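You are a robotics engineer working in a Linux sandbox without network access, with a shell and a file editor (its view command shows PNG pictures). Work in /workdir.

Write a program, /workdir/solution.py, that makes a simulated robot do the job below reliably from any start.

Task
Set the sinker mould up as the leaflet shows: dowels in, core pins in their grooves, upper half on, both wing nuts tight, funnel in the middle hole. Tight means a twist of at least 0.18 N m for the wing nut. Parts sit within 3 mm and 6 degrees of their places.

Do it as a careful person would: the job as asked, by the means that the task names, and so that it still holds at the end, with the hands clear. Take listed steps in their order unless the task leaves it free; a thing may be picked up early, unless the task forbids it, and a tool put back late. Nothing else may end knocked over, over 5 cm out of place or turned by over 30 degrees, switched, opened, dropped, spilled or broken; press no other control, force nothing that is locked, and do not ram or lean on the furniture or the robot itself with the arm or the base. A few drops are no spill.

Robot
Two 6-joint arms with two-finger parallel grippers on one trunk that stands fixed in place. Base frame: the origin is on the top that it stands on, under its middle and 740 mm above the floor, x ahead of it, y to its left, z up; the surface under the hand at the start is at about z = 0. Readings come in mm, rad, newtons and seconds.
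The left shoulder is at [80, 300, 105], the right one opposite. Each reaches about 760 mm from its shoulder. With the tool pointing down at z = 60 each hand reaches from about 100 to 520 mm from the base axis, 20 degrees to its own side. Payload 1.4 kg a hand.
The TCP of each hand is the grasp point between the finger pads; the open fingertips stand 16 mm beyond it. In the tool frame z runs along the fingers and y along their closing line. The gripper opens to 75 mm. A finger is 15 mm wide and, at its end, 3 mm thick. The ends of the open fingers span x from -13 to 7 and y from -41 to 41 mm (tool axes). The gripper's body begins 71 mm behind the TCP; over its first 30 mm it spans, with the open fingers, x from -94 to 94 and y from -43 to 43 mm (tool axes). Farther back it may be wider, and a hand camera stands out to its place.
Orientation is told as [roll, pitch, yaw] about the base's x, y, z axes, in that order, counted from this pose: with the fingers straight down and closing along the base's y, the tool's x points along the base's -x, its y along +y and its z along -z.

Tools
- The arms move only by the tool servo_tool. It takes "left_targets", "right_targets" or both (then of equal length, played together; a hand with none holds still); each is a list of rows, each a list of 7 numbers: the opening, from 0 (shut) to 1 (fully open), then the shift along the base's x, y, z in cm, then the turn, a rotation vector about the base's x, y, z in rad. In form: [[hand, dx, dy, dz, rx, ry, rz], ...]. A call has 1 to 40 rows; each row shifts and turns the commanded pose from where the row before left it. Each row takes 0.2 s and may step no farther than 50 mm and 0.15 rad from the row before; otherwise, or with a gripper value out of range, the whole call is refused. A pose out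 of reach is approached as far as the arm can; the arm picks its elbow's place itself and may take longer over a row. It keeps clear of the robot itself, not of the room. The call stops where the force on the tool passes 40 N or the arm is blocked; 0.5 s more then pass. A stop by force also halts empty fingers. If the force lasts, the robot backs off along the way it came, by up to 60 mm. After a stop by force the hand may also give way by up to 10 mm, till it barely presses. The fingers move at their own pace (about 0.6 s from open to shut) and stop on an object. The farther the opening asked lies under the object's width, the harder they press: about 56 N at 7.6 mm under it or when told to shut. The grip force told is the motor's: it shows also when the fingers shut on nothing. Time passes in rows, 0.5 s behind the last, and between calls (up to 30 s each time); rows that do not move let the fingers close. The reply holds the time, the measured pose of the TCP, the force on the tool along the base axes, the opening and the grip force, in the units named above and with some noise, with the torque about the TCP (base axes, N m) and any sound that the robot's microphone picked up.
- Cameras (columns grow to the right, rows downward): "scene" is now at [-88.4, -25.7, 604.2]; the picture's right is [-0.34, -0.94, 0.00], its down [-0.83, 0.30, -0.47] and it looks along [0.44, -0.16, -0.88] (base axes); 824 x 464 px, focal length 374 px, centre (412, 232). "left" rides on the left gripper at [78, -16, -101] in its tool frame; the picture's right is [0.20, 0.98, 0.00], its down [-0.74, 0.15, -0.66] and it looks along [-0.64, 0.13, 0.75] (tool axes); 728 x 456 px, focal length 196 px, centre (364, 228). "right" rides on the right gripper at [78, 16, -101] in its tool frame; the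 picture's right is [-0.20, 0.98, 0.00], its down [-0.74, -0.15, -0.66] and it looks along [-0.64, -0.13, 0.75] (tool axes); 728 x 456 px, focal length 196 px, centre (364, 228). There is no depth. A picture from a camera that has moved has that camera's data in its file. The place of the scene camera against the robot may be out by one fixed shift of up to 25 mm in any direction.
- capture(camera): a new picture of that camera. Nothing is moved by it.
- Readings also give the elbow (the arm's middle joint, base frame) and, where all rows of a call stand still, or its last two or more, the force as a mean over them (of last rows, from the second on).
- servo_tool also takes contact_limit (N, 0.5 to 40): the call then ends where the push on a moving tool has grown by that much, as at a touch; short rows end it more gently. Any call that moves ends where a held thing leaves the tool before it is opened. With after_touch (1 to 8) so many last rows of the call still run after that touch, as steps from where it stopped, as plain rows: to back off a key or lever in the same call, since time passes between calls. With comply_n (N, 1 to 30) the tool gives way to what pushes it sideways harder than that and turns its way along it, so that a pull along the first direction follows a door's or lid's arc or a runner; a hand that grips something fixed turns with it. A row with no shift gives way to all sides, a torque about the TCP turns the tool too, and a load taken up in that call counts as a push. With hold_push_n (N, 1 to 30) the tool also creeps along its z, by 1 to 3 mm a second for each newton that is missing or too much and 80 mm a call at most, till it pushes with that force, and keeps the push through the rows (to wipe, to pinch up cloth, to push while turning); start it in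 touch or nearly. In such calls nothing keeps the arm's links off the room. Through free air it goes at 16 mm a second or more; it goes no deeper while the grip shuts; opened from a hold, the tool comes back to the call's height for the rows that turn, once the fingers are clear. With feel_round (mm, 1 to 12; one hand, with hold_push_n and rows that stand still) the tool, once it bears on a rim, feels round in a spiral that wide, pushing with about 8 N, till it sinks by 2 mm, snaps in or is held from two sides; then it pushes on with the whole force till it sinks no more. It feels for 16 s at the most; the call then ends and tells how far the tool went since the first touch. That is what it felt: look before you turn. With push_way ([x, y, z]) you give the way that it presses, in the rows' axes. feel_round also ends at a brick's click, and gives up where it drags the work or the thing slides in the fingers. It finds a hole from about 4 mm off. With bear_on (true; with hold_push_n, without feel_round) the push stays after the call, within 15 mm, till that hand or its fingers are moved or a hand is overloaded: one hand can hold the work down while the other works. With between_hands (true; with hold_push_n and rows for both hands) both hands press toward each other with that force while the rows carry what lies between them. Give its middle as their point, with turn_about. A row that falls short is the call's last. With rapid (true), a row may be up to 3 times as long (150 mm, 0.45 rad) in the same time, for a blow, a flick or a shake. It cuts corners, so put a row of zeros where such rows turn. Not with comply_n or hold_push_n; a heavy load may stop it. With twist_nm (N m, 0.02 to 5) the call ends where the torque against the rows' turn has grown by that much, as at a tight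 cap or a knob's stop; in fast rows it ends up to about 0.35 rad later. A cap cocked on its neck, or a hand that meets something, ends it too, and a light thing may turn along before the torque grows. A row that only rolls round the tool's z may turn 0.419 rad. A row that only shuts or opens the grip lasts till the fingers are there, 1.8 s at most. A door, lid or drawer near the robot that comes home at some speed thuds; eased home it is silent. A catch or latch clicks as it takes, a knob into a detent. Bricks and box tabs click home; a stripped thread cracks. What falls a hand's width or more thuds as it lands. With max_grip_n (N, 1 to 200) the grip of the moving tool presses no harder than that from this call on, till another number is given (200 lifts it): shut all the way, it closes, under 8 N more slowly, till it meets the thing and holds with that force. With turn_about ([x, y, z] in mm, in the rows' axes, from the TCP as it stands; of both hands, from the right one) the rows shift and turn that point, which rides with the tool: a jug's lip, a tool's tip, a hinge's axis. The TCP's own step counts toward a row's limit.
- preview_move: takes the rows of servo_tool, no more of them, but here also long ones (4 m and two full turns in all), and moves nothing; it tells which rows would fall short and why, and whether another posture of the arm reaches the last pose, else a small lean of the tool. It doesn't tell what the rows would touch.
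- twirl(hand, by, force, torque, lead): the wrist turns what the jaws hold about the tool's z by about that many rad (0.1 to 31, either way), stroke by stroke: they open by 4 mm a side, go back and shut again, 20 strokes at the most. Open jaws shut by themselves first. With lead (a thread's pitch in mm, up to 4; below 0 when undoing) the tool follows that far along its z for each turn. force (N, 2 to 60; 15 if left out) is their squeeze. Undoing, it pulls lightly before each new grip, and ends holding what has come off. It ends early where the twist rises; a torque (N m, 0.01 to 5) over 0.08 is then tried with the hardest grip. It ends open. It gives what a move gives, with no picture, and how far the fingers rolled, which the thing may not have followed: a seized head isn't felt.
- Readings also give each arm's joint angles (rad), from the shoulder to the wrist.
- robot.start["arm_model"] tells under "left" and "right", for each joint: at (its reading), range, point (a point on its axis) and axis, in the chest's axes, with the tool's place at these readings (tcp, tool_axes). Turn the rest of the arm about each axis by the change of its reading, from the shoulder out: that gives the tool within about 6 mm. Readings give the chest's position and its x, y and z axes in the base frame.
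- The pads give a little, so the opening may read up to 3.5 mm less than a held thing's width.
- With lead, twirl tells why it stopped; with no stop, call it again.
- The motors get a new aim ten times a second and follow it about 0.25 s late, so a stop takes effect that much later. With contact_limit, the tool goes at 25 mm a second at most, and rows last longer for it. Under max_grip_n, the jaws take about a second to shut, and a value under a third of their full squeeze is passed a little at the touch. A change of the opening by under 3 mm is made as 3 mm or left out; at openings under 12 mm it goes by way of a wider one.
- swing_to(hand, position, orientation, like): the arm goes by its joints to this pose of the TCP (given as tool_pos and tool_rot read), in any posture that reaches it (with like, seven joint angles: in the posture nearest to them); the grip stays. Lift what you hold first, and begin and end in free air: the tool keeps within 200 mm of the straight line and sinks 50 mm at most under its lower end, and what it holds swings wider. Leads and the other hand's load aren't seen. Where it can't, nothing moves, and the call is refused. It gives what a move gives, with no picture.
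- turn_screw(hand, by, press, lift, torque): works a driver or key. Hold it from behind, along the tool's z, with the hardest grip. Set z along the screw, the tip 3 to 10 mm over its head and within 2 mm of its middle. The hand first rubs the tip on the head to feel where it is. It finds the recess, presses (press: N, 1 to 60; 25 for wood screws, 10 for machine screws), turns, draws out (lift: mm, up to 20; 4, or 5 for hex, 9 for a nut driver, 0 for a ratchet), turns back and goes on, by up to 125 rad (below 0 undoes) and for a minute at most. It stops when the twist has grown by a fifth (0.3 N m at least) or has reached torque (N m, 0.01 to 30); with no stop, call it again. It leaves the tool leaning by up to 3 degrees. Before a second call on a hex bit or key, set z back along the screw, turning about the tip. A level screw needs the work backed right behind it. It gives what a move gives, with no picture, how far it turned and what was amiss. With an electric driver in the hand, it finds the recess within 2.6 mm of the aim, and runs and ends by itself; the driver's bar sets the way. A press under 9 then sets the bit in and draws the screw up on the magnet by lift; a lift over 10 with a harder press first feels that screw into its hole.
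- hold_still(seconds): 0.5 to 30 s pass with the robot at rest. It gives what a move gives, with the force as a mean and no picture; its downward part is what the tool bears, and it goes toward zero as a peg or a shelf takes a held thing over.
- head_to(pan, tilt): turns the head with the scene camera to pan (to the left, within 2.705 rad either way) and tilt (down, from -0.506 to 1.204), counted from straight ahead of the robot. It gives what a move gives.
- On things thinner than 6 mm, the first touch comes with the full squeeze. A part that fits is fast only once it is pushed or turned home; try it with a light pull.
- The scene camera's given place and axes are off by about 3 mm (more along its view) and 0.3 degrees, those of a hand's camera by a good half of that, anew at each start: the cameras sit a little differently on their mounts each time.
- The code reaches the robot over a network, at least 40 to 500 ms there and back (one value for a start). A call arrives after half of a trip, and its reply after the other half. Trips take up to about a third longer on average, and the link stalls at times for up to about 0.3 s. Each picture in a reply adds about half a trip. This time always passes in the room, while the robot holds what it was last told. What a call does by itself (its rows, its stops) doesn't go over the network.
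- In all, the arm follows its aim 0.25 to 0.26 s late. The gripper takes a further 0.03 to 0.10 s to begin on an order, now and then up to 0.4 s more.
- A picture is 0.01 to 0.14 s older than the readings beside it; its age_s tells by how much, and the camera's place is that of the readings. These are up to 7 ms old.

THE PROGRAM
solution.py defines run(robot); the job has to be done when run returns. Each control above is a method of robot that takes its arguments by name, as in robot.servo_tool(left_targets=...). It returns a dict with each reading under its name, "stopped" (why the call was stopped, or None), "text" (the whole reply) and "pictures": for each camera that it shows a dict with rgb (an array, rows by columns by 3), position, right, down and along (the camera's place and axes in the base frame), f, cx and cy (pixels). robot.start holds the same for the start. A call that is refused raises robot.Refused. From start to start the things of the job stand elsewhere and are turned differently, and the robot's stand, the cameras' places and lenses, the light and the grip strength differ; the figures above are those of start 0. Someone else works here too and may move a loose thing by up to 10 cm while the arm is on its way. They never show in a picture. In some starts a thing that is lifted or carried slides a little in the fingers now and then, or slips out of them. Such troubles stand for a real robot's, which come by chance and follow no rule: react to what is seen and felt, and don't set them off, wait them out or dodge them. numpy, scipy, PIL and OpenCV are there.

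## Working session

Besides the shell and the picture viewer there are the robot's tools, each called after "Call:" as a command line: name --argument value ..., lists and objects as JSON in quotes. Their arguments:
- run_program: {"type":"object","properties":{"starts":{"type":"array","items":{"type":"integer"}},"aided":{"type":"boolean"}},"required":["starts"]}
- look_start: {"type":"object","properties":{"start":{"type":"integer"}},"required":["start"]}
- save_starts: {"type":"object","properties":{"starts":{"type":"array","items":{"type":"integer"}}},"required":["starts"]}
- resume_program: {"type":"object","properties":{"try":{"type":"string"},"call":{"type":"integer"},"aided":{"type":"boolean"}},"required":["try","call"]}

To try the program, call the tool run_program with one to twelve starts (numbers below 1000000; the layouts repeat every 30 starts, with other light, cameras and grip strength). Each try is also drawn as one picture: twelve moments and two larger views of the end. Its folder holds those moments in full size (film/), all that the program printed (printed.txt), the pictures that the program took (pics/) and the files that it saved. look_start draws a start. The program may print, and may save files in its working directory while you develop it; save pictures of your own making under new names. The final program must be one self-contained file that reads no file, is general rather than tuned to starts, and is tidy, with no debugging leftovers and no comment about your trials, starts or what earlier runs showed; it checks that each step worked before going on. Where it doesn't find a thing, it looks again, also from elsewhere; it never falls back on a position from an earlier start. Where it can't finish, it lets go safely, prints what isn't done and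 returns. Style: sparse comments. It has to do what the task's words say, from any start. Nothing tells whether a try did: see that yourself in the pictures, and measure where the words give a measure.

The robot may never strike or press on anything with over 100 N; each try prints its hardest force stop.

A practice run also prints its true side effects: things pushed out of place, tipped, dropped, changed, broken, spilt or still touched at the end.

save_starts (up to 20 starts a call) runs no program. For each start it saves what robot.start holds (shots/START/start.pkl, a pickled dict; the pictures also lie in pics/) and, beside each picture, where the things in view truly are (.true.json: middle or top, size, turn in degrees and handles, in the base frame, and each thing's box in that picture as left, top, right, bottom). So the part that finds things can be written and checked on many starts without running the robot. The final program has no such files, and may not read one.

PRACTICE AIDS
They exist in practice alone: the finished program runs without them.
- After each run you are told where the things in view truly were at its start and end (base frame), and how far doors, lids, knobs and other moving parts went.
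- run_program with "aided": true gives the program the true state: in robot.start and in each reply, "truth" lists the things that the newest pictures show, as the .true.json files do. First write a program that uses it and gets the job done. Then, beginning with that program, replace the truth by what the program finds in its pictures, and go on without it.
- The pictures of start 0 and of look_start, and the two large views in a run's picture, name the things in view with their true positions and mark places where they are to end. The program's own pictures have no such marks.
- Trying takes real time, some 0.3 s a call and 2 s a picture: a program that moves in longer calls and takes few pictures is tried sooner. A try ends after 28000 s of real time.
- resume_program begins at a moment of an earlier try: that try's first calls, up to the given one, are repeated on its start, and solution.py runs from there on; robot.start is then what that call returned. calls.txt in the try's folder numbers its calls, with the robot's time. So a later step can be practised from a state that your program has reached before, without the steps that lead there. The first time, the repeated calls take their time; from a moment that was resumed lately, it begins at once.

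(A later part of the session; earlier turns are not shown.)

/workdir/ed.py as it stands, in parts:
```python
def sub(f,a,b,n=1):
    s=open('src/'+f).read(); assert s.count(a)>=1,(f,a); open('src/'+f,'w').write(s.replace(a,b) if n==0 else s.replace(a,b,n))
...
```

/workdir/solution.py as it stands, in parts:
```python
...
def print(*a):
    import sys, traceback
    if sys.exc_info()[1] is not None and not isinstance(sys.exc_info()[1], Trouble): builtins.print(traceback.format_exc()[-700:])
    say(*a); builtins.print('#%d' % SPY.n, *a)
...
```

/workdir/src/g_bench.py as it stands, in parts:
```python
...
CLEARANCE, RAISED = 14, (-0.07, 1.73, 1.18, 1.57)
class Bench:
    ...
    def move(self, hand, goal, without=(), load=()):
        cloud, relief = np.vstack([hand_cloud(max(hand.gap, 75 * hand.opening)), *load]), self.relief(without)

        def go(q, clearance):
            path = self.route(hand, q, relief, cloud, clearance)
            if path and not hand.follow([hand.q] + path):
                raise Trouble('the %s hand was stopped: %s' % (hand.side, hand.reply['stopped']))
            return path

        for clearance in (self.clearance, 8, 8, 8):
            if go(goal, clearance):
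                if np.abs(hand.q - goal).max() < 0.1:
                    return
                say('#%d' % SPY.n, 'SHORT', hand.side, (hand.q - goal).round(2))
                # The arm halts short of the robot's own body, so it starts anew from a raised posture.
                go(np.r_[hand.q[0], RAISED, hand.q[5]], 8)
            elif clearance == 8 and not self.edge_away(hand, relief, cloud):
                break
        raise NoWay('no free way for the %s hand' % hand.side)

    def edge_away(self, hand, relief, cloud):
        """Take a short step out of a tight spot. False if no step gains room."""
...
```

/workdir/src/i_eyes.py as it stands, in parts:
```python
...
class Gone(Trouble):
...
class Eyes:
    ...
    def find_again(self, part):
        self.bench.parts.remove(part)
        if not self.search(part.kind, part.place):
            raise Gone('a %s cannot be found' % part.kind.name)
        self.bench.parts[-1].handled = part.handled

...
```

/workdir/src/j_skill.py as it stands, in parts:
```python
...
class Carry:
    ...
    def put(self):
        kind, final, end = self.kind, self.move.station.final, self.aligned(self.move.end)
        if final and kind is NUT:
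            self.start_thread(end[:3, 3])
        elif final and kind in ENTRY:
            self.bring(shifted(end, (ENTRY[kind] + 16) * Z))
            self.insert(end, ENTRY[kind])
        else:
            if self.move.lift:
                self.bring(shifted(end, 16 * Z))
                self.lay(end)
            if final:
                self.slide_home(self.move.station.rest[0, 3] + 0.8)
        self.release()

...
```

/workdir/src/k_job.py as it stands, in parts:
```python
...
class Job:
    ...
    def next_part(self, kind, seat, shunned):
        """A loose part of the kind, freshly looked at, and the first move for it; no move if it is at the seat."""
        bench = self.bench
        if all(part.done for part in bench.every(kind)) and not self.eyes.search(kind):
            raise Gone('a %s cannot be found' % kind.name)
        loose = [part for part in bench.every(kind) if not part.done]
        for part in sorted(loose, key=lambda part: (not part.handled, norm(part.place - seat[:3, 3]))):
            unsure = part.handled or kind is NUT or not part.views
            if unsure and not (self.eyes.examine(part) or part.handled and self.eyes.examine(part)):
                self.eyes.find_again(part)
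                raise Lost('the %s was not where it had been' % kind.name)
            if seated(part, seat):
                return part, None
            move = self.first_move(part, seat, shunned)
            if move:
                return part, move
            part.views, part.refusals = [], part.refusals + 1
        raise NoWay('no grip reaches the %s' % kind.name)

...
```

```bash
cd /workdir && cat src/a_kin.py src/b_view.py
```

```text
"""Sets up the sinker mould: dowels, core pins, upper half, wing nuts, funnel."""
import copy

import cv2
import numpy as np
from scipy.spatial import ConvexHull
from scipy.spatial.transform import Rotation

X, Y, Z = np.eye(3)
DOWN = np.diag([-1.0, 1.0, -1.0])
JOINTS = [0, 1, 3, 4, 5, 6]


class Trouble(Exception):
    pass


class NoWay(Trouble):
    pass


# ---------------------------------------------------------------- poses (single or stacked 4 x 4, in mm)

def vec(*a):
    return np.array(a, float)


def norm(v):
    return np.linalg.norm(v, axis=-1)


def unit(v):
    return np.asarray(v, float) / (norm(v)[..., None] + 1e-12)


def rot(w):
    w = np.asarray(w, float)
    if w.ndim == 1:
        return cv2.Rodrigues(w)[0]
    return Rotation.from_rotvec(w.reshape(-1, 3)).as_matrix().reshape(w.shape + (3,))


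def about(axis, angle):
    return rot(np.multiply.outer(angle, axis))


def rotvec(R):
    return Rotation.from_matrix(R[..., :3, :3]).as_rotvec()


def pose(R=np.eye(3), p=(0, 0, 0)):
    T = np.zeros(np.broadcast_shapes(np.shape(R)[:-2], np.shape(p)[:-1]) + (4, 4))
    T[..., :3, :3], T[..., :3, 3], T[..., 3, 3] = R, p, 1
    return T


def inv(T):
    R = np.swapaxes(T[..., :3, :3], -1, -2)
    return pose(R, -(R @ T[..., :3, 3:])[..., 0])


def apply(T, P):
    P = np.asarray(P, float)
    shift = T[..., :3, 3] if P.ndim == 1 else T[..., None, :3, 3]
    return P @ np.swapaxes(T[..., :3, :3], -1, -2) + shift


def shifted(T, d):
    return pose(T[..., :3, :3], T[..., :3, 3] + d)


def nudged(T, e):
    """T shifted by e[:3] and turned about its own origin by e[3:], both in the outer axes."""
    return pose(rot(e[..., 3:6]) @ T[..., :3, :3], T[..., :3, 3] + e[..., :3])


def gap_to(A, B):
    """The nudge that takes pose A to pose B."""
    return np.concatenate([B[..., :3, 3] - A[..., :3, 3], rotvec(B @ inv(A))], -1)


def swing(a, b):
    """The shortest turn that takes direction a to direction b."""
    return rot(unit(np.cross(a, b)) * np.arccos(np.clip(a @ b, -1, 1)))


def wrap(a, period=2 * np.pi):
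    return (a + period / 2) % period - period / 2


def circle(n):
    return np.arange(n) * 2 * np.pi / n


def grid(*axes):
    return np.stack(np.meshgrid(*axes, indexing='ij'), -1).reshape(-1, len(axes)).astype(float)


def hand_pose(p, yaw=0.0, pitch=0.0):
    """Fingers down, then pitched about the closing line and turned about the vertical."""
    return pose(about(Z, yaw) @ about(Y, pitch) @ DOWN, p)


class Chain:
    """Kinematics of one arm: base turn, three parallel joints, wrist bend, wrist roll."""

    def __init__(self, model, chest):
        self.at = np.array(model['at'])[JOINTS]
        self.lo, self.hi = np.array(model['range'])[JOINTS].T
        self.point = apply(chest, np.array(model['point'])[JOINTS])
        self.axis = unit(np.array(model['axis'])[JOINTS]) @ chest[:3, :3].T
        self.tool = chest @ pose(Rotation.from_matrix(np.array(model['tool_axes']).T).as_matrix(), model['tcp'])
        straight = vec(0, 0, np.pi / 2, 0, np.pi / 2, 0)
        links = self.links(straight)
        self.point = np.array([apply(L, p) for L, p in zip(links, self.point)])
        self.axis = np.array([L[:3, :3] @ a for L, a in zip(links, self.axis)])
        self.tool, self.at = links[-1] @ self.tool, straight
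        self.wrist = vec(self.point[4, 0], self.point[0, 1], self.point[5, 2])
        self.wrist_in_tool = apply(inv(self.tool), self.wrist)

    def links(self, q):
        T, out = np.eye(4), []
        for k, (a, p) in enumerate(zip(self.axis, self.point)):
            R = about(a, q[..., k] - self.at[k])
            T = T @ pose(R, p - R @ p)
            out.append(T)
        return out

    def fk(self, q):
        return self.links(q)[-1] @ self.tool

    def jacobian(self, q):
        links = self.links(q)
        tcp = (links[-1] @ self.tool)[:3, 3]
        axes = np.array([L[:3, :3] @ a for L, a in zip(links, self.axis)])
        points = np.array([apply(L, p) for L, p in zip(links, self.point)])
        return np.vstack([np.cross(axes, tcp - points).T, axes.T])

    def ik(self, T):
        """Elbow-up joint angles for a tool pose; beyond the arm's length the elbow comes out straight."""
        w = apply(T, self.wrist_in_tool) - self.point[0]
        turn = np.arctan2(w[..., 1], w[..., 0])
        R = about(Z, -turn) @ T[..., :3, :3]
        pitch = wrap(np.arctan2(-R[..., 2, 2], R[..., 0, 2]))
        bend = np.arcsin(np.clip(R[..., 1, 2], -1, 1))
        rest = np.swapaxes(about(Y, pitch) @ about(Z, bend) @ self.tool[:3, :3], -1, -2) @ R
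        roll = np.arctan2(rest[..., 1, 0], rest[..., 0, 0])
        w = np.stack([norm(w[..., :2]), 0 * turn, w[..., 2]], -1) + self.point[0]
        d = w - about(Y, pitch) @ (self.wrist - self.point[3]) - self.point[1]
        upper, fore = self.point[2] - self.point[1], self.point[3] - self.point[2]
        a, b, c = (norm(v[..., ::2]) for v in (upper, fore, d))
        elbow = np.arccos(np.clip((c * c - a * a - b * b) / (2 * a * b), -1, 1))
        lean = np.arctan2(d[..., 0], d[..., 2]) - np.arctan2(b * np.sin(elbow), a + b * np.cos(elbow))
        q2 = lean - np.arctan2(upper[0], upper[2])
        q3 = lean + elbow - np.arctan2(fore[0], fore[2]) - q2
        return self.at + np.stack([turn * self.axis[0, 2], q2, q3, pitch - q2 - q3, bend * self.axis[4, 2],
                                   roll * np.sign(self.axis[5] @ self.tool[:3, 2])], -1)

    def margin(self, q):
        """How far (rad) the tightest joint is from its end; below 0 out of reach."""
        return np.minimum(np.minimum(q - self.lo, self.hi - q).min(-1), q[..., 2] - 0.55)


# Colour steps (inside minus outside) that mark each kind of edge.
BRIGHT, DARK = vec(0.2, 0.4, 0.4), vec(-0.33, -0.33, -0.33)
METAL_ON_MAT, WOOD_ON_MAT, MAT_ON_WOOD, DARK_ON_MAT = vec(-0.3, 0.5, 0.6), vec(-0.3, 1.2, 0), vec(0.8, -1.6, 0.8), vec(-1, 0.5, 0)
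DULL = vec(-0.7, -0.2, -0.1)
MAT_COLOUR = vec(125, 72, 56)

# A finger in the tool frame, level by level: z, its thickness, and x of the edge away from the camera.
FINGER = vec((14.6, 2.1, -7.0), (6.6, 3.6, -14.5), (-1.4, 5.1, -20.7), (-9.4, 6.3, -25.9), (-17.4, 9.0, -31.2),
             (-27.4, 13.3, -37.8), (-37.4, 17.4, -66.0), (-47.4, 21.6, -90.0), (-66.0, 25.0, -94.0))
FINGER_FRONT, PAD_GIVE = 6.55, 0.6


class Edges:
    """Points on edges with their tangents, outward directions and colour steps."""

    def __init__(self, rows=()):
        self.rows = np.array(rows, float).reshape(-1, 15)

    def __add__(self, other):
        return Edges(np.vstack([self.rows, other.rows]))

    def __getitem__(self, keep):
        return Edges(self.rows[keep])

    point = property(lambda self: self.rows[:, 0:3])
    tangent = property(lambda self: self.rows[:, 3:6])
    outward = property(lambda self: self.rows[:, 6:9])
    step = property(lambda self: self.rows[:, 9:12])
    facing = property(lambda self: self.rows[:, 12:15])

    def moved(self, T):
        rows = self.rows.copy()
        rows[:, :3] = apply(T, self.point)
        for k in (3, 6, 12):
            rows[:, k:k + 3] = rows[:, k:k + 3] @ T[:3, :3].T
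        return Edges(rows)


def line(a, b, outward, step, n, facing=(0, 0, 0)):
    a, b = vec(*a), vec(*b)
    return Edges([[*(a + (b - a) * (i + 0.5) / n), *unit(b - a), *outward, *step, *facing] for i in range(n)])


def rectangle(x0, x1, y0, y1, z, step, n, facing=0):
    """With facing 1 (-1) an edge counts only while its side face is seen (hidden)."""
    sides = [((x0, y0, z), (x0, y1, z), -X, n[1]), ((x1, y0, z), (x1, y1, z), X, n[1]),
             ((x0, y0, z), (x1, y0, z), -Y, n[0]), ((x0, y1, z), (x1, y1, z), Y, n[0])]
    return sum((line(a, b, out, step, k, out * facing) for a, b, out, k in sides), Edges())


def ellipse(centre, rx, ry, step, n=12, skip=2.0):
    rows = []
    for t in (np.arange(n) + 0.5) * 2 * np.pi / n:
        c, s = np.cos(t), np.sin(t)
        if abs(c) < skip:
            rows.append([*(vec(*centre) + (rx * c, ry * s, 0)), *unit((-rx * s, ry * c, 0)),
                         *unit((ry * c, rx * s, 0)), *step, 0, 0, 0])
    return Edges(rows)


def box(x0, x1, y0, y1, z0, z1, T=np.eye(4)):
    return T @ pose(p=((x0 + x1) / 2, (y0 + y1) / 2, (z0 + z1) / 2)), vec(x1 - x0, y1 - y0, z1 - z0) / 2


def blocked(eye, P, boxes):
    """Which points lie behind one of the boxes."""
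    out = np.zeros(len(P), bool)
    for T, half in boxes:
        B = inv(T)
        o, d = apply(B, eye), (P - eye) @ B[:3, :3].T + 1e-9
        t0, t1 = (0.6 - half - o) / d, (half - 0.6 - o) / d
        near, far = np.minimum(t0, t1).max(1), np.maximum(t0, t1).min(1)
        out |= (near < far) & (near < 1) & (far > 0)
    return out


def camera_pose(picture):
    R = np.array([picture['right'], picture['down'], picture['along']]).T
    return pose(Rotation.from_matrix(R).as_matrix(), picture['position'])


def sample(image, uv):
    flat = uv.reshape(-1, uv.shape[-2], 2).astype(np.float32)
    out = cv2.remap(image, flat[..., 0], flat[..., 1], cv2.INTER_LINEAR, borderMode=cv2.BORDER_REPLICATE)
    return out.reshape(uv.shape[:-1] + image.shape[2:])


class View:
    """A picture together with the pose T of its camera."""

    def __init__(self, picture, T):
        self.picture, self.rgb = picture, cv2.GaussianBlur(picture['rgb'].astype(np.float32), (0, 0), 0.6)
        self.f, self.centre = picture['f'], vec(picture['cx'] - 0.5, picture['cy'])
        self.size = vec(*self.rgb.shape[1::-1])
        self.T, self.tool, self.maps, self.whole = T, None, {}, self
        self.hidden = np.zeros(self.rgb.shape[:2], np.uint8)

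    def project(self, P, T=None):
        Q = apply(inv(self.T if T is None else T), P)
        return self.f * Q[..., :2] / np.maximum(Q[..., 2:], 1e-3) + self.centre

    def rays(self, uv):
        d = (np.asarray(uv, float) - self.centre) / self.f
        return np.concatenate([d, np.ones_like(d[..., :1])], -1) @ self.T[:3, :3].T

    def on_plane(self, uv, z):
        d = self.rays(uv)
        return self.T[:3, 3] + d * (z - self.T[2, 3]) / np.minimum(d[..., 2:], -1e-3)

    def shows(self, P, border=3):
        uv = self.project(P)
        ok = np.all((uv > border) & (uv < self.size - 1 - border), axis=-1)
        ij = np.clip(uv, 0, self.size - 1).astype(int)
        return ok & (self.hidden[ij[..., 1], ij[..., 0]] == 0)

    def balance(self, spots, gains):
        """Scale the colours so that the mat has its own at these spots; with few in view, keep the old gains."""
        spots = spots[self.shows(spots)]
        if len(spots) > 60:
            colours = sample(self.rgb, self.project(spots))
            gains = MAT_COLOUR / np.median(colours[colours[:, 0] >= np.median(colours[:, 0]) * 0.85], axis=0)
        self.rgb *= np.float32(gains)
        return gains

    def fill(self, mask, P, value=1):
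        Q = apply(inv(self.T), P)
        if (Q[:, 2] > 8).sum() >= 3:
            hull = cv2.convexHull(np.round(self.project(P[Q[:, 2] > 8]) * 16).astype(np.int32))
            cv2.fillConvexPoly(mask, hull, value, shift=4)

    def hide_hand(self, tool, gap):
        self.tool, self.gap = tool, gap
        for s in (1, -1):
            for levels in (FINGER[:4], FINGER[3:6], FINGER[5:]):
                corners = [(x, s * (gap / 2 + PAD_GIVE + y), z) for z, thick, back in levels
                           for x, y in ((FINGER_FRONT, 0), (FINGER_FRONT, thick + max(0, -z - 30) / 8), (back, 0))]
                self.fill(self.hidden, apply(tool, corners))
        self.fill(self.hidden, apply(tool, [(x, y, z) for x in (-60, 12) for y in (-56, 56) for z in (-62, -200)]))
        self.hidden = cv2.dilate(self.hidden, np.ones((4, 4), np.uint8))

    def visible(self, edges, boxes=()):
        eye = self.T[:3, 3]
        keep = self.shows(edges.point) & (np.sum((eye - edges.point) * edges.facing, 1) >= 0)
        edges = edges[keep]
        return edges[~blocked(eye, edges.point, boxes)]

    def match(self, edges, reach, least=2.5, image=None):
        """Look across each edge for its colour step: gives points, image normals and found pixels."""
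        uv = self.project(edges.point)
        along = self.project(edges.point + 0.2 * edges.tangent) - uv
        along /= np.linalg.norm(along, axis=1, keepdims=True) + 1e-9
        normal = along[:, ::-1] * (1, -1)
        side = np.sum((self.project(edges.point + 0.2 * edges.outward) - uv) * normal, 1)
        normal *= np.where(side < 0, -1, 1)[:, None]
        if not len(uv):
            return edges.point, normal, uv
        s = np.arange(-reach - 1.5, reach + 1.6, 0.5)
        grid = uv[:, None] + s[:, None] * normal[:, None]
        image = self.rgb if image is None else image
        profile = sum(sample(image, grid + k * along[:, None]) for k in (-1, 0, 1)) / 3
        level = np.einsum('nsc,nc->ns', profile, edges.step) if profile.ndim == 3 else profile
        response, s = level[:, :-4] - level[:, 4:], s[2:-2]
        peak = (response[:, 1:-1] >= response[:, :-2]) & (response[:, 1:-1] > response[:, 2:])
        score = np.where(peak, np.minimum(response[:, 1:-1], 12 * least), 0) * np.exp(-(s[1:-1] / (reach + 1)) ** 2)
        k, i = score.argmax(1) + 1, np.arange(len(uv))
        a, b, c = response[i, k - 1], response[i, k], response[i, k + 1]
        found = uv + (s[k] + 0.25 * (a - c) / np.minimum(a - 2 * b + c, -1e-6))[:, None] * normal
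        ij = np.clip(found, 0, self.size - 1).astype(int)
        ok = (score.max(1) > 0) & (b > least) & (self.hidden[ij[:, 1], ij[:, 0]] == 0)
        return edges.point[ok], normal[ok], found[ok]

    def misfit(self, P, normal, found, about):
        """Pixel errors, and their change when the points are nudged about a centre."""
        Q = apply(inv(self.T), P)
        r = np.sum((self.f * Q[:, :2] / Q[:, 2:] + self.centre - found) * normal, 1)
        g = self.f / Q[:, 2:] * np.c_[normal, -np.sum(normal * Q[:, :2], 1) / Q[:, 2]] @ self.T[:3, :3].T
        return r, np.c_[g, np.cross(P - about, g)]


def robust_step(r, J, scale, info, offset, noise=0.7):
    """One weighted Gauss-Newton step with a prior of the given information, now off by offset."""
    w = np.maximum(1 - (r / scale) ** 2, 0) ** 2 / noise ** 2
    H = (J.T * w) @ J
    return -np.linalg.solve(H + info, (J.T * w) @ r + info @ offset), H


def register(view, edges, boxes, sigma=(4, 0.02), reaches=(7, 4, 2.5, 1.5)):
    """Move the view's camera till the edges fit. Gives the share that fits and the information."""
    start, info = view.T, np.diag(np.repeat(sigma, 3) ** -2.0)
    for reach in reaches:
        seen = view.visible(edges, boxes)
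        found = view.match(seen, reach)
        for scale in (1.5, 1.0, 0.7, 0.7):
            r, J = view.misfit(*found, view.T[:3, 3])
            e, H = robust_step(r, -J, max(scale * reach, 1.3), info, gap_to(start, view.T))
            view.T = nudged(view.T, e)
    good = int(np.sum(np.abs(r) < 1))
    return good, len(seen.rows), H


def search(view, edges, boxes, shift, turn, enough=0.8):
    """Register from many starting guesses and keep the best."""
    start, best = view.T, (-1, view.T)
    ways = [np.zeros(3), *np.eye(3), *-np.eye(3)]
    for e in (np.r_[shift * a, turn * b] for b in ways for a in ways):
        view.T = nudged(start, e)
        good, seen, _ = register(view, edges, boxes, (max(shift, 3), max(turn, 0.01)), (14, 9, 6, 4, 2.5, 1.5))
        if good > best[0]:
            best = (good, view.T)
        if good > 150 and good > enough * seen:
            break
    view.T = best[1]
    return register(view, edges, boxes, (10, 0.05), (3, 2, 1.5))


def finger_edges(gap):
    edges, y = Edges(), gap / 2 + PAD_GIVE
    for s in (1, -1):
        for k, ((z0, t0, b0), (z1, t1, b1)) in enumerate(zip(FINGER[:7], FINGER[1:8])):
            edges += line((FINGER_FRONT, s * (y + t0), z0), (FINGER_FRONT, s * (y + t1), z1), s * Y, DARK, 5)
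            if k < 5:
                edges += line((b0, s * y, z0), (b1, s * y, z1), -X, DARK, 5)
        edges += line((FINGER_FRONT, s * (y + 0.3), 14.6), (FINGER_FRONT, s * (y + 1.7), 14.6), Z, DARK, 3)
    return edges
```

```bash
cd /workdir && cat src/c_board.py src/d_parts.py src/e_find.py
```

```text
# The casting board's own frame: origin on the table under its middle, x away from the robot, y to the left.
BOARD_TOP, MOULD_TOP, UPPER_TOP, STUD_TOP, MOULD_X = 14.0, 52.0, 70.0, 84.0, -60.0
DOWEL_HOLES = [vec(MOULD_X - 16 * s, 68 * s) for s in (-1, 1)]
STUDS = [vec(MOULD_X, 85 * s) for s in (-1, 1)]
GROOVES = [-49.5, -16.5, 16.5, 49.5]
PIN_RESTS = [(x, y) for x in (-73, 42) for y in (160, 210)]
UPPER_REST = pose(p=(65, 0, 30))
UPPER_SEAT = pose(p=(MOULD_X, 0, MOULD_TOP + 9))


def board_edges():
    edges = rectangle(-147, 147, -262, 262, 13.5, MAT_ON_WOOD, (50, 90))
    edges += rectangle(-125.9, -22.5, -117.4, 117.4, 29.7, DARK_ON_MAT, (20, 40), -1)
    edges += rectangle(-125.9, -22.5, -117.4, 117.4, 13.5, DARK_ON_MAT, (20, 40), 1)
    edges += rectangle(50, 100, -210, -160, 25.9, WOOD_ON_MAT, (12, 12))
    edges += ellipse((75, -185, 25.9), 8.5, 8.5, -WOOD_ON_MAT)
    edges += rectangle(-105, -65, -235, -145, 24, WOOD_ON_MAT, (10, 22))
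    for y in (-165, -215):
        edges += ellipse((-85, y, 24), 6.6, 6.6, -WOOD_ON_MAT)
    for y in (-66, 66):
        edges += rectangle(30, 100, y - 3, y + 3, 21, WOOD_ON_MAT, (20, 0), -1)
    for y in (-165, -232):
        edges += ellipse((-5, y, 21.5), 3.2, 3.2, WOOD_ON_MAT, 8)
    return edges


def mould_edges():
    edges = rectangle(MOULD_X - 28.2, MOULD_X + 28.2, -99.2, 99.2, MOULD_TOP, BRIGHT, (14, 44))
    for y in GROOVES:
        edges += ellipse((-62, y, MOULD_TOP), 16.4, 9.3, DARK, 24, 0.9)
    return edges


def upper_edges():
    edges = rectangle(-28.2, 28.2, -99.2, 99.2, 9, METAL_ON_MAT, (14, 44)) + ellipse((0, 0, 9), 8.1, 8.1, DARK)
    for s in (1, -1):
        edges += ellipse((-16 * s, 68 * s, 9), 6.1, 6.1, DARK) + ellipse((0, 85 * s, 9), 4.3, 4.3, DARK)
    return edges


def fixtures():
    """What stands fixed on the board, as boxes with their sorts."""
    metal = [box(-126, -22, -118, 118, 0, 29.7), box(MOULD_X - 28, MOULD_X + 28, -99, 99, 0, MOULD_TOP),
             box(-122, -116, -64, 64, 0, 45), box(MOULD_X - 14, MOULD_X + 14, -116, 116, 0, 41)]
    studs = [box(x - 4, x + 4, y - 4, y + 4, MOULD_TOP, STUD_TOP) for x, y in STUDS]
    wood = [box(-150, 150, -265, 265, -20, BOARD_TOP), box(50, 100, -210, -160, 0, 25.9), box(-105, -65, -235, -145, 0, 24)]
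    for x, y in PIN_RESTS:
        wood += [box(x - 39, x - 33, y - 10.5, y + 10.5, 0, 28), box(x + 27.5, x + 33.5, y - 6, y + 6, 0, 28)]
    wood += [box(30, 100, y - 3, y + 3, 0, 21) for y in (-66, 66)] + [box(-8, -2, y - 3, y + 3, 0, 21.5) for y in (-165, -232)]
    return [(solid, sort) for solids, sort in ((metal, 'grey'), (studs, 'stud'), (wood, 'wood')) for solid in solids]


# ---------------------------------------------------------------- the loose parts; each has its axis along z

def lathe(*profile, n=20):
    return np.array([(r * np.cos(t), r * np.sin(t), z) for r, z in profile for t in circle(n)])


def skin(piece, step):
    """Points about a step apart on a convex piece."""
    faces = ConvexHull(piece).equations
    P = grid(*(np.linspace(a, b, int((b - a) / step) + 2) for a, b in zip(piece.min(0), piece.max(0))))
    height = P @ faces[:, :3].T + faces[:, 3]
    face, height = faces[height.argmax(1), :3], height.max(1)
    return (P - height[:, None] * face)[abs(height) < 0.45 * step]


def resting(pieces, up):
    """The pose in which a part lies on z = 0 with this direction of its own upward."""
    R = about(Y, np.pi) if up[2] < -0.99 else swing(unit(up), Z)
    return pose(R, (0, 0, -(np.vstack(pieces) @ R.T)[:, 2].min()))


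def degrees(first, last, step):
    return np.radians(np.arange(first, last + step / 2, step))


def grips(anchor, closing, width, leans, pads, cost=0.0):
    """Tool poses in a part's frame, with a point (x, z) of the pad at the anchor, leaning about the closing line."""
    return [(pose(swing(Y, closing) @ about(Y, lean) @ DOWN, anchor) @ pose(p=(-x, 0, -z)), width, cost + extra)
            for lean in leans for x, z, extra in pads]


class Kind:
    """Convex pieces, resting poses, symmetries and grips of one sort of part."""

    def __init__(self, name, colour, pieces, ups, spins, force, holds, ends=1):
        self.name, self.colour, self.pieces, self.force = name, colour, pieces, force
        self.mistaken = ('grey', 'dark', 'blue') if colour in ('grey', 'dark') else (colour,)
        self.points = np.vstack(pieces)
        self.radius, self.mark = norm(self.points).max(), -27.5 * Z * (colour == 'blue')
        self.cloud = np.vstack([skin(piece, 4 + self.radius / 10) for piece in pieces])
        self.rests = [resting(pieces, vec(*up)) for up in ups]
        self.round, self.sure = spins > 2, 0.45 if name in ('dowel', 'core pin') else 0.55
        self.alike = np.array([pose(about(X, a) @ about(Z, b)) for a in circle(ends) for b in circle(spins)])
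        self.grips, self.widths, self.costs = (np.array(column) for column in zip(*holds))


PADS = [(0, 7, 0.0), (0, 9.5, 0.3), (1.5, 10, 0.5), (-1.5, 10, 0.5), (2, 11.5, 1.2), (-2, 11.5, 1.2)]
ALL_ROUND = degrees(-180, 172.5, 7.5)
WING = vec((6.5, -9), (13, -6.5), (19.5, 1.5), (19.5, 4), (17.5, 9.5), (14.5, 10.5), (10, 8.5), (6.5, 1.5))

DOWEL = Kind('dowel', 'grey', [lathe((5, -14), (6, -13), (6, 13), (5, 14))], [(0, 0, 1), (1, 0, 0)], 24, 60,
             grips((0, 0, 6.5), Y, 12, degrees(-90, 90, 7.5), PADS) +
             grips((0, 0, 9), Y, 12, degrees(-90, 90, 7.5), PADS, 0.4), ends=2)
FUNNEL = Kind('funnel', 'dark', [lathe((6.8, -19), (7.9, -11)), lathe((10.2, -11), (18.3, 7.5), (18.8, 19), n=32)],
              [(0, 0, 1), (0.906, 0, 0.423), (0, 0, -1)], 24, 25,
              grips((0, 0, 13), Y, 37.5, ALL_ROUND, PADS[:1]) + grips((0, 0, 10.5), Y, 37.5, ALL_ROUND, PADS[1:4], 1))
NUT = Kind('wing nut', 'brass', [lathe((7.8, -10.5), (6.3, 1.5))] +
           [np.array([(s * x, y, z) for x, z in WING for y in (-1.5, 1.5)]) for s in (1, -1)],
           [(0, 0, 1), (0, 1, 0), (0, 0.848, -0.53), (0, 0, -1)], 2, 25,
           grips((0, 0, 3.5), X, 39, ALL_ROUND, PADS))
PIN = Kind('core pin', 'blue', [lathe((6, -41.5), (7, -40.5), (7, -13.5)), lathe((6, -13.5), (6, -7.5)),
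                                lathe((2.5, -7.5), (2.5, 41.5), n=12)], [(0.998, 0, -0.06)], 36, 60,
           [grip for z, cost in ((-23, 0), (-20.5, 0.3)) for grip in grips(
               (0, 0, z), Y, 14, np.r_[degrees(-130, -50, 10), degrees(50, 130, 10)], [(0, 9, 0), (0, 11, 0.3)], cost)])
UPPER = Kind('upper half', 'grey', [grid((-28, 28), (-99, 99), (-9, 9))], [(0, 0, 1)], 2, 200,
             grips((0, 0, 4), X, 56, degrees(-30, 30, 7.5), [(0, 11, 0)]))


SEATS = {DOWEL: [pose(p=(x, y, MOULD_TOP + 2)) for x, y in DOWEL_HOLES],
         PIN: [pose(about(Y, np.pi / 2), (-81.3, y, MOULD_TOP)) for y in GROOVES],
         UPPER: [UPPER_SEAT],
         NUT: [pose(p=(x, y, UPPER_TOP + 10.5)) for x, y in STUDS],
         FUNNEL: [pose(p=(MOULD_X, 0, UPPER_TOP + 8))]}
STORED = {PIN: [pose(about(Y, np.pi / 2), (x, y, 28)) for x, y in PIN_RESTS], UPPER: [UPPER_REST]}


def homes(kind):
    """The poses in which the fixtures can hold a part of this kind."""
    heights = {DOWEL: (0, 5, 10), UPPER: (0, 8, 16, 24, 32), NUT: (0, 3.5, 7, 12)}.get(kind, [0])
    return STORED.get(kind, []) + [shifted(seat, z * Z) @ pose(about(Z, yaw)) for seat in SEATS[kind] for z in heights
                                   for yaw in (degrees(0, 165, 15) if kind is NUT else [0])]


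class Part:
    def __init__(self, kind, T):
        self.kind, self.T, self.views = kind, T, []
        self.handled = self.tight = self.done = False
        self.refusals, self.groove, self.doubted = 0, None, None

    @property
    def place(self):
        return self.T[:3, 3]

    @property
    def mark(self):
        return apply(self.T, self.kind.mark)


# ---------------------------------------------------------------- what the hands must keep clear of

def hand_cloud(gap):
    """Points on the hand's surface, in the tool frame."""
    points = []
    for z in (14, 9, 4, -2, -8, -14, -20, -27, -34, -41, -48, -56):
        thick, back = (np.interp(-z, -FINGER[:, 0], FINGER[:, k]) for k in (1, 2))
        for x in np.linspace(7, back, int((7 - back) / (4 if z > 0 else 8)) + 2):
            outer = gap / 2 + 1.2 + thick * np.interp(x, (back, 0), (0.6, 1))
            points += [(x, s * y, z) for s in (1, -1) for y in (gap / 2, outer)]
    body = grid(np.linspace(-94, 12, 9), np.linspace(-56, 56, 9), [-62])
    rails = np.vstack([grid([-94], np.linspace(-56, 56, 9), (-76, -90, -105)), grid((-44, 12), (-57, 57), (-80, -105))])
    camera = grid((20, 35, 50, 65, 80, 95), (-29, -15, 0, 15, 29), (-97, -120))
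    wrist = lathe((42, -130), (45, -165), (80, -185), (80, -215), n=12) - 44 * X
    return np.vstack([points, body, rails, camera, wrist])


class Relief:
    """The height of everything on the table, also widened by several radii."""

    RADII, REACH = (0, 2, 4, 7, 11, 16), np.array([420, 560])

    def __init__(self, solids, leaflet):
        height = np.zeros(2 * self.REACH, np.float32)
        for P in sorted(solids, key=lambda P: P[:, 2].max()):
            hull = cv2.convexHull(np.round((P[:, :2] + self.REACH)[:, ::-1] * 4).astype(np.int32))
            cv2.fillConvexPoly(height, hull, float(max(P[:, 2].max(), 0)), shift=2)
        if leaflet is not None:
            L = np.float32(inv(leaflet) @ pose(p=(*-self.REACH, 0)))
            x, y = np.indices(height.shape, np.float32, sparse=True)
            deep, across = (x * row[0] + row[3] + y * row[1] for row in L[:2])
            sheet = np.where((deep > -3) & (abs(across) < 215), np.minimum(deep * 1.45 + 10, 270), 0)
            height = np.maximum(height, sheet.astype(np.float32))
        self.maps = np.repeat(height[None], len(self.RADII), 0)
        for k in range(self.RADII[-1]):
            height = cv2.dilate(height, cv2.getStructuringElement((cv2.MORPH_CROSS, cv2.MORPH_RECT)[k % 2], (3, 3)))
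            if k + 1 in self.RADII:
                self.maps[self.RADII.index(k + 1)] = height

    def cell(self, P):
        i, j = (np.clip(P[..., k] + self.REACH[k] + 0.5, 0, 2 * self.REACH[k] - 1).astype(np.int32) for k in (0, 1))
        return i * self.maps[0].shape[1] + j

    def height(self, P, radius=0):
        return self.maps[self.RADII.index(radius)].take(self.cell(P))

    def headroom(self, T, cloud, radii):
        """For each radius, the cloud's least height over what lies that near; more is asked far from the TCP."""
        out, far = np.zeros((len(radii), len(T))), norm(cloud) > 60
        layers = [self.RADII.index(r) + far * (0 < r < 7) * (self.RADII.index(7) - self.RADII.index(r)) for r in radii]
        cloud, slack = np.float32(cloud), np.float32(0.05 * np.maximum(norm(cloud) - 45, 0))
        for k in range(0, len(T), 300):
            P = np.float32(T[k:k + 300, :3, :3]) @ cloud.T + np.float32(T[k:k + 300, :3, 3:])
            cell, z = self.cell(np.moveaxis(P, 1, 2)), P[:, 2] - slack
            out[:, k:k + 300] = [np.min(z - self.maps.take(cell + layer * self.maps[0].size), -1) for layer in layers]
        return out


def corners(solid):
    T, half = solid
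    return apply(T, grid((-1, 1), (-1, 1), (-1, 1)) * half)


# ---------------------------------------------------------------- seeing the loose parts

def ramp(x, zero, one):
    return np.clip((x - zero) / (one - zero), 0, 1)


def likeness(view, kind):
    """How much each pixel has the kind's colour, from 0 to 1."""
    if kind not in view.maps:
        r, g, b = np.moveaxis(view.rgb + 6, -1, 0)
        warm, level = np.log(r / b), (r + g + b) / 3
        on_metal = np.zeros_like(view.hidden)
        view.fill(on_metal, grid((MOULD_X - 26, MOULD_X + 26), (-97, 97), (MOULD_TOP, UPPER_TOP)))
        if kind is NUT:
            like = ramp(np.log(g / b) + 0.3 * on_metal, 0.5, 0.8)
            glare = ramp(np.maximum(g, view.picture['rgb'][..., 1]), 225, 245) * (1 - on_metal)
            for shine in [ramp(g, 190, 215)] + [glare] * 8:
                like = np.maximum(like, shine * cv2.dilate(like, np.ones((5, 5), np.uint8)))
        elif kind is PIN:
            like = ramp((b - g) / np.maximum(cv2.dilate(b - g, np.ones((7, 7), np.uint8)), 45), 0.2, 0.8)
        elif kind is FUNNEL:
            like = np.maximum(ramp(warm, 0.5, 0.2) * ramp(level + 28 * on_metal, 125, 95), ramp(r, 60, 40))
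        else:
            like = ramp(warm, 0.48, 0.16) * ramp(level, 35, 55)
            like = ramp(like, np.minimum(cv2.blur(like, (55, 55)), 0.4), 1)
        view.maps[kind] = like.astype(np.float32)
    return view.maps[kind]


def coloured(kind, T):
    """The pieces of a part that show its colour. A dowel's lower sides only mirror what is round it."""
    if kind is DOWEL:
        if abs(T[2, 2]) > 0.7:
            return [apply(T, lathe((5.3, 14 * np.sign(T[2, 2]))))]
        return [apply(T, lathe((4.5, -13.7), (4.5, 13.7))) + 2 * Z]
    if kind is FUNNEL and UPPER_TOP < T[2, 3] < UPPER_TOP + 12:
        return [np.maximum(apply(T, kind.pieces[1]), (-np.inf, -np.inf, UPPER_TOP))]
    return [apply(T, piece) for piece in kind.pieces[:1 if kind is PIN else None]]


def outline(view, pieces):
    """The edges of the silhouette of convex pieces."""
    rows, hulls = [], []
    for P in pieces:
        uv = view.project(P)
        corner = cv2.convexHull(uv.astype(np.float32), returnPoints=False)[:, 0]
        a, b = P[corner], P[np.roll(corner, -1)]
        ends = np.cumsum(norm(b - a))
        s = np.arange(0.5, ends[-1], max(1.3, ends[-1] / 120))
        k = np.searchsorted(ends, s)
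        tangent = unit(b - a)[k]
        point = b[k] - (ends[k] - s)[:, None] * tangent
        outward = unit(np.cross(tangent, point - view.T[:3, 3]))
        outward *= np.sign(np.sum(outward * (point - P.mean(0)), 1))[:, None]
        rows.append(np.c_[point, tangent, outward, np.zeros((len(s), 6))])
        hulls.append((uv[corner], unit(uv[np.roll(corner, -1)] - uv[corner])[:, ::-1] * (1, -1)))
    for i, own in enumerate(rows):
        uv = view.project(own[:, :3] + 0.8 * own[:, 6:9])
        covered = [np.all(np.sum((uv[:, None] - a) * n, -1) < 0, 1) for j, (a, n) in enumerate(hulls) if j != i]
        rows[i] = own[~np.any(covered, 0)] if covered else own
    return Edges(np.vstack(rows))


def in_front(points, eye, centre):
    """The part of a convex solid that lies no deeper in the view than a small thing at the centre."""
    depth = (points - centre) @ unit(centre - eye) - 5
    a, b = np.nonzero((depth[:, None] < 0) & (depth > 0))
    return np.vstack([points[depth < 0], points[a] + (points[b] - points[a]) * (depth[a] / (depth[a] - depth[b]))[:, None]])


def masked(view, kind, solids, centre=None):
    """A copy of the view that leaves out what has the kind's colour too, or stands in front of the centre."""
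    out = copy.copy(view)
    out.hidden = np.zeros_like(view.hidden)
    probes = None if centre is None else centre + kind.radius * 0.5 * vec(X, -X, Y, -Y, 0 * Z)
    for points, colour, solid in solids:
        if colour in kind.mistaken:
            view.fill(out.hidden, points)
        elif solid and probes is not None and blocked(view.T[:3, 3], probes, [solid]).any():
            view.fill(out.hidden, in_front(points, view.T[:3, 3], centre))
        elif colour == 'bright' and kind is FUNNEL:
            view.fill(out.hidden, points, 0)
    out.hidden = cv2.dilate(out.hidden, np.ones((4, 4), np.uint8)) | view.hidden
    return out


def overlap(view, kind, pieces):
    """Pixel counts (right colour in the silhouette, seen in it, stray round it, unseen) and where the colour pulls."""
    uvs = [view.project(P) for P in pieces]
    pad = int(5 * view.f / max(apply(inv(view.T), pieces[0][0])[2], 40)) + 2
    low = np.clip(np.vstack(uvs).min(0) - pad, 0, view.size).astype(int)
    high = np.clip(np.vstack(uvs).max(0) + pad + 1, 0, view.size).astype(int)
    if np.any(high <= low):
        return np.zeros(4), np.zeros(2)
    window = np.s_[low[1]:high[1], low[0]:high[0]]
    tells = view.hidden[window] == 0
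    inside = np.zeros(tells.shape, np.uint8)
    for uv in uvs:
        cv2.fillConvexPoly(inside, cv2.convexHull(np.round((uv - low) * 16).astype(np.int32)), 1, shift=4)
    near = cv2.dilate(inside, np.ones((2 * pad + 1, 2 * pad + 1), np.uint8))
    whole = inside.sum()
    like, inside = likeness(view, kind)[window] * near * tells, (inside * tells).astype(np.float32)
    hit, a, b = np.sum(like * inside), cv2.moments(inside), cv2.moments(like)
    pull = vec(b['m10'], b['m01']) / max(b['m00'], 1) - vec(a['m10'], a['m01']) / max(a['m00'], 1)
    return vec(hit, a['m00'], b['m00'] - hit, whole - a['m00']), pull * (min(a['m00'], b['m00']) > 4)


def markings(kind, T):
    """Edges on a part that has to be told from the mould, whose colour it shares; else None."""
    if kind is UPPER:
        return upper_edges().moved(T)
    if kind is DOWEL and abs(T[2, 2]) > 0.9 and T[2, 3] > MOULD_TOP - 3:
        return ellipse((0, 0, 14 * np.sign(T[2, 2])), 4.4, 4.4, BRIGHT, 32).moved(T)
    return None


def matches(view, kind, T, reach):
    """The part's edges that should show in the view, and those found there."""
    edges = markings(kind, T)
    if edges is not None:
        view, middle = view.whole, edges.point.mean(0)
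        edges = view.visible(edges)
        if kind is UPPER:
            return edges, view.match(edges, reach)
        face = np.median(sample(view.rgb, view.project(middle + lathe((1.2, 0), (2.5, 0), n=8))), axis=0)
        unlike = cv2.transform(cv2.absdiff(view.rgb, (*map(float, face), 0)), np.full((1, 3), 1 / 3))
        return edges, view.match(edges, reach, 0.2, 1 / (1 + (unlike / 10) ** 2))
    edges = outline(view, coloured(kind, T))
    if kind is FUNNEL:
        edges.rows[:, 9:12] = DULL
        if unit(apply(inv(T), view.T[:3, 3]) - 19 * Z)[2] > 0.3:
            edges += ellipse((0, 0, 19), 16.3, 16.3, DARK, 90).moved(T)
        edges = view.whole.visible(edges)
        return edges, view.whole.match(edges, reach, 4)
    edges = view.visible(edges)
    return edges, view.match(edges, reach, 0.2, likeness(view, kind))


def edge_share(views, kind, T):
    fitting = seen = 0
    for view in views:
        edges, found = matches(view, kind, T, 1.5)
        fitting, seen = fitting + np.sum(abs(view.misfit(*found, T[:3, 3])[0]) < 1), seen + len(edges.rows)
    return fitting / (seen + 5)


def coverage(views, kind, T):
    """How well the silhouette of a part at T covers the patches of its colour, from 0 to 1."""
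    patches = [(kind, coloured(kind, T))] + [(NUT, [apply(T, PIN.pieces[1])])] * (kind is PIN)
    hit, area, stray, unseen = np.sum([overlap(view, *patch)[0] for view in views for patch in patches], 0)
    return hit / (area + stray + 0.15 * unseen + 8)


def agreement(views, kind, T):
    """How well a part at T explains the views, from 0 to 1."""
    if markings(kind, T) is not None:
        return edge_share(views, kind, T)
    if kind is FUNNEL:
        return (coverage(views, kind, T) + edge_share(views, kind, T)) / 2
    return coverage(views, kind, T)


def centred(views, kind, T, rise):
    """T shifted so that the silhouettes sit on the coloured patches; rise is how free its height is."""
    pieces, rows, wanted = coloured(kind, T), [np.diag([0.05, 0.05, 1 / rise])], [np.zeros(3)]
    for view in views:
        pull = overlap(view, kind, pieces)[1]
        if pull.any():
            middle = pieces[0].mean(0)
            rows.append((view.project(middle + np.eye(3)) - view.project(middle)).T)
            wanted.append(pull)
    return shifted(T, np.linalg.lstsq(np.vstack(rows), np.concatenate(wanted), rcond=None)[0])


def fit(views, kind, T, sigma, axes=np.eye(3), reaches=(4, 2.5, 1.5)):
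    """Refine a pose by edges. sigma says how far it may go in shift and turn, along the given axes."""
    start, both = T, np.kron(np.eye(2), axes)
    info = both @ np.diag(np.array(sigma, float) ** -2) @ both.T
    for reach in reaches:
        found = [matches(view, kind, T, reach)[1] for view in views]
        anchor = inv(T)
        for scale in (2.0, 1.2, 0.8):
            parts = [view.misfit(apply(T @ anchor, P), n, uv, T[:3, 3]) for view, (P, n, uv) in zip(views, found)]
            r, J = (np.concatenate(column) for column in zip(*parts))
            T = nudged(T, robust_step(r, J, max(scale * reach, 1.8), info, gap_to(start, T), 1.5)[0])
    return T


RESTING, ROLLING = (20, 20, 0.15, 0.003, 0.003, 1), (20, 20, 0.15, 0.2, 0.003, 1)
FREE, NEAR, THREADED = (20, 20, 10, 1, 1, 1), (4, 4, 3, 0.05, 0.05, 0.2), (0.3, 0.3, 2, 0.01, 0.01, 0.15)


def grounded(kind, T, relief):
    """T raised or lowered till the part touches what is under it."""
    P = apply(T, kind.points * (0.9, 0.9, 1))
    return shifted(T, Z * np.max(relief.height(P) - apply(T, kind.points)[:, 2]))


def locate(views, kind, spot, relief, likely=(), again=2):
    """The best pose for a part whose colour shows near the spot, and its agreement with the views."""
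    levels = np.unique(relief.height(spot + lathe((0, 0), (min(0.6 * kind.radius, 14), 0), n=8)).round())
    tries = [(shifted(pose(about(Z, yaw)) @ rest, level * Z), RESTING) for level in levels[:3]
             for rest in kind.rests for yaw in circle(1 if kind.round and abs(rest[2, 2]) > 0.99 else 18)]
    if kind is NUT:
        tries += [(pose(about(Z, a) @ about(X, b) @ about(Z, c), (levels[0] + 10) * Z), FREE)
                  for a, b, c in grid(circle(12), degrees(30, 150, 30), degrees(-30, 30, 30))]
    ranked = []
    for T, sigma in tries:
        T = centred(views, kind, shifted(T, (spot - apply(T, kind.mark)) * (1, 1, 0)), sigma[2] / 10)
        ranked.append(((coverage if kind is FUNNEL else agreement)(views, kind, T) + 0.05 * (sigma is RESTING), T, sigma))
    results = [(0, None)]
    for _, T, sigma in sorted(ranked, key=lambda row: -row[0])[:6]:
        T = centred(views, kind, T, sigma[2] / 10)
        if kind is NUT and sigma is RESTING and abs(T[2, 2]) < 0.1:
            T = fit(views, kind, T, ROLLING, np.c_[T[:3, 2], np.cross(Z, T[:3, 2]), Z])
        else:
            T = fit(views, kind, T, sigma)
        loose = [(fit(views, kind, T, FREE, reaches=(3, 2, 1.5)), 0.03 if kind is NUT else 0.06)]
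        for T, doubt in [(T, 0.02 * (sigma is FREE))] + loose * (kind is not DOWEL and len(views) > 1):
            doubt += 0.03 * max(abs(grounded(kind, T, relief)[2, 3] - T[2, 3]) - 2, 0)
            results.append((agreement(views, kind, T) - doubt, T))
    held = [T for T in homes(kind) if norm((apply(T, kind.mark) - spot)[:2]) < 14 + 80 * (kind is UPPER)]
    for T in sorted(held, key=lambda T: -agreement(views, kind, T))[:3]:
        T = fit(views, kind, T, THREADED if kind is NUT else NEAR)
        results.append((agreement(views, kind, T) + 0.05, T))
    for T in likely:
        T = fit(views, kind, T, NEAR)
        results.append((agreement(views, kind, T) - 0.05, T))
    score, T = max(results, key=lambda row: row[0])
    if again and score > 0.15 and norm((apply(T, kind.mark) - spot)[:2]) > 7:
        results.append(locate(views, kind, apply(T, kind.mark), relief, (), again - 1))
    return max(results, key=lambda row: row[0])


def hot_spots(views, kind, relief, cells, count=6):
    """Places where several views show a patch of the kind's colour and size."""
    sizes = {DOWEL: ((28, 5), (8, 7)), NUT: ((9, 10),), FUNNEL: ((18, 15), (32, 15)), PIN: ((8, 8),), UPPER: ((18, 30),)}
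    ground, best = relief.height(cells), np.zeros(len(cells))
    for height, radius in sizes[kind]:
        P, total, weight = cells + np.outer(ground + height, Z), 0, 0
        for view in views:
            like, scale = likeness(view, kind) * (view.hidden == 0), view.f / norm(P - view.T[:3, 3])
            uv, size = view.project(P).reshape(-1, 100, 2), radius * np.percentile(scale, 97)
            inner, outer = (sample(cv2.GaussianBlur(like, (0, 0), k * size), uv).ravel() for k in (0.5, 2))
            w = view.shows(P) * scale ** 2
            total, weight = total + w * (inner - outer), weight + w
        best = np.maximum(best, total / (weight + 0.2))
    spots = []
    while len(spots) < count and best.max() > 0.12:
        spots.append(cells[best.argmax()])
        best[norm(cells - spots[-1]) < kind.radius] = 0
    return spots
```

```bash
cd /workdir && cp -r src src_ctx9 && python3 - <<'E'
from ed import *
sub('j_skill.py',"self.move.station.rest[0, 3] + 0.8)","self.move.station.rest[0, 3] + 1.4)")
sub('k_job.py',"raise Gone('a %s cannot be found' % kind.name)","raise Gone('the %s cannot be found' % kind.name)")
sub('i_eyes.py',"raise Gone('a %s cannot be found' % part.kind.name)","raise Gone('the %s cannot be found' % part.kind.name)")
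sub('g_bench.py',"""                go(np.r_[hand.q[0], RAISED, hand.q[5]], 8)
""","""                if not go(np.r_[hand.q[0], RAISED, hand.q[5]], 8):
                    self.edge_away(hand, relief, cloud)
""")
E
python3 final.py && wc solution.py && python3 - <<'E'
import ast,re,collections
src=open('/workdir/solution.py').read()
t=ast.parse(src)
words=collections.Counter(re.findall(r'[A-Za-z_]\w*',src))
# defined once, never used
for n in ast.walk(t):
    if isinstance(n,(ast.FunctionDef,ast.ClassDef)) and words[n.name]<2: print('unused def',n.name)
stores=collections.Counter();loads=collections.Counter();astores=collections.Counter();aloads=collections.Counter()
for n in ast.walk(t):
    if isinstance(n,ast.Name): (stores if isinstance(n.ctx,ast.Store) else loads)[n.id]+=1
    if isinstance(n,ast.Attribute): (astores if isinstance(n.ctx,ast.Store) else aloads)[n.attr]+=1
print('names never loaded',[k for k in stores if not loads[k]])
print('attrs never loaded',[k for k in astores if not aloads[k]])
import builtins
defs={n.name for n in ast.walk(t) if isinstance(n,(ast.FunctionDef,ast.ClassDef))}|{a.arg for n in ast.walk(t) if isinstance(n,ast.arguments) for a in n.args+n.kwonlyargs+[x for x in (n.vararg,n.kwarg) if x]}|{n.name for n in ast.walk(t) if isinstance(n,ast.ExceptHandler) and n.name}
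print('undefined',[k for k in loads if k not in stores and k not in defs and not hasattr(builtins,k)])
# per function unused locals / args
for f in ast.walk(t):
    if isinstance(f,ast.FunctionDef):
        st={n.id for n in ast.walk(f) if isinstance(n,ast.Name) and isinstance(n.ctx,ast.Store)}|{a.arg for a in f.args.args}
        ld={n.id for n in ast.walk(f) if isinstance(n,ast.Name) and isinstance(n.ctx,ast.Load)}
        u=st-ld-{'_','self'}
        if u: print(f.name,f.lineno,u)
print(max(len(l) for l in src.split('\n')), sum(len(l)>120 for l in src.split('\n')))
E
grep -n "view\.tool\|view\.gap\|\.tool\b" solution.py | head -20; grep -n "#" solution.py; grep -n "print(" solution.py
```

```text
  2128  13636 103908 solution.py
unused def __add__
unused def __getitem__
unused def on_plane
names never loaded ['SIGMA', 'RADII', 'REACH', '_']
attrs never loaded []
undefined ['np', 'cv2', 'ConvexHull', 'copy', 'Rotation']
130 23
112:        self.tool = chest @ pose(Rotation.from_matrix(np.array(model['tool_axes']).T).as_matrix(), model['tcp'])
117:        self.tool, self.at = links[-1] @ self.tool, straight
119:        self.wrist_in_tool = apply(inv(self.tool), self.wrist)
130:        return self.links(q)[-1] @ self.tool
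134:        tcp = (links[-1] @ self.tool)[:3, 3]
146:        rest = np.swapaxes(about(Y, pitch) @ about(Z, bend) @ self.tool[:3, :3], -1, -2) @ R
157:                                   roll * np.sign(self.axis[5] @ self.tool[:3, 2])], -1)
258:        self.T, self.tool, self.maps, self.whole = T, None, {}, self
295:        self.tool, self.gap = tool, gap
994:        view.T, view.tool = self.T @ self.mount, self.T
22:# ---------------------------------------------------------------- poses (single or stacked 4 x 4, in mm)
164:# Colour steps (inside minus outside) that mark each kind of edge.
170:# A finger in the tool frame, level by level: z, its thickness, and x of the edge away from the camera.
390:# The casting board's own frame: origin on the table under its middle, x away from the robot, y to the left.
442:# ---------------------------------------------------------------- the loose parts; each has its axis along z
540:# ---------------------------------------------------------------- what the hands must keep clear of
603:# ---------------------------------------------------------------- seeing the loose parts
857:# ---------------------------------------------------------------- the arms
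886:    # ---- from readings to the true pose
999:    # ---- moving
1067:# ---------------------------------------------------------------- the bench: what stands where, and moving about it
1080:    # ---- the board and the leaflet, from the head
1137:    # ---- the model of the bench
1181:    # ---- free moves
1243:                # The arm halts short of the robot's own body, so it starts anew from a raised posture.
1288:# ---------------------------------------------------------------- choosing hands, grips and places to regrip
1348:            # Leaning toward the camera, the pads cover too little of the low wing tips.
1529:# ---------------------------------------------------------------- finding the parts and keeping track of them
1688:# ---------------------------------------------------------------- handling one part
1981:# ---------------------------------------------------------------- the job
1888:                print('Setback: %s.' % trouble)
2076:                print('Setback: %s.' % trouble)
2115:                print('The %s hand is not parked: %s.' % (hand.side, trouble))
2124:        print('Cannot go on: %s.' % trouble)
2128:    print('Not done: %s.' % ', '.join(left) if left else 'The mould is set up.')
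```

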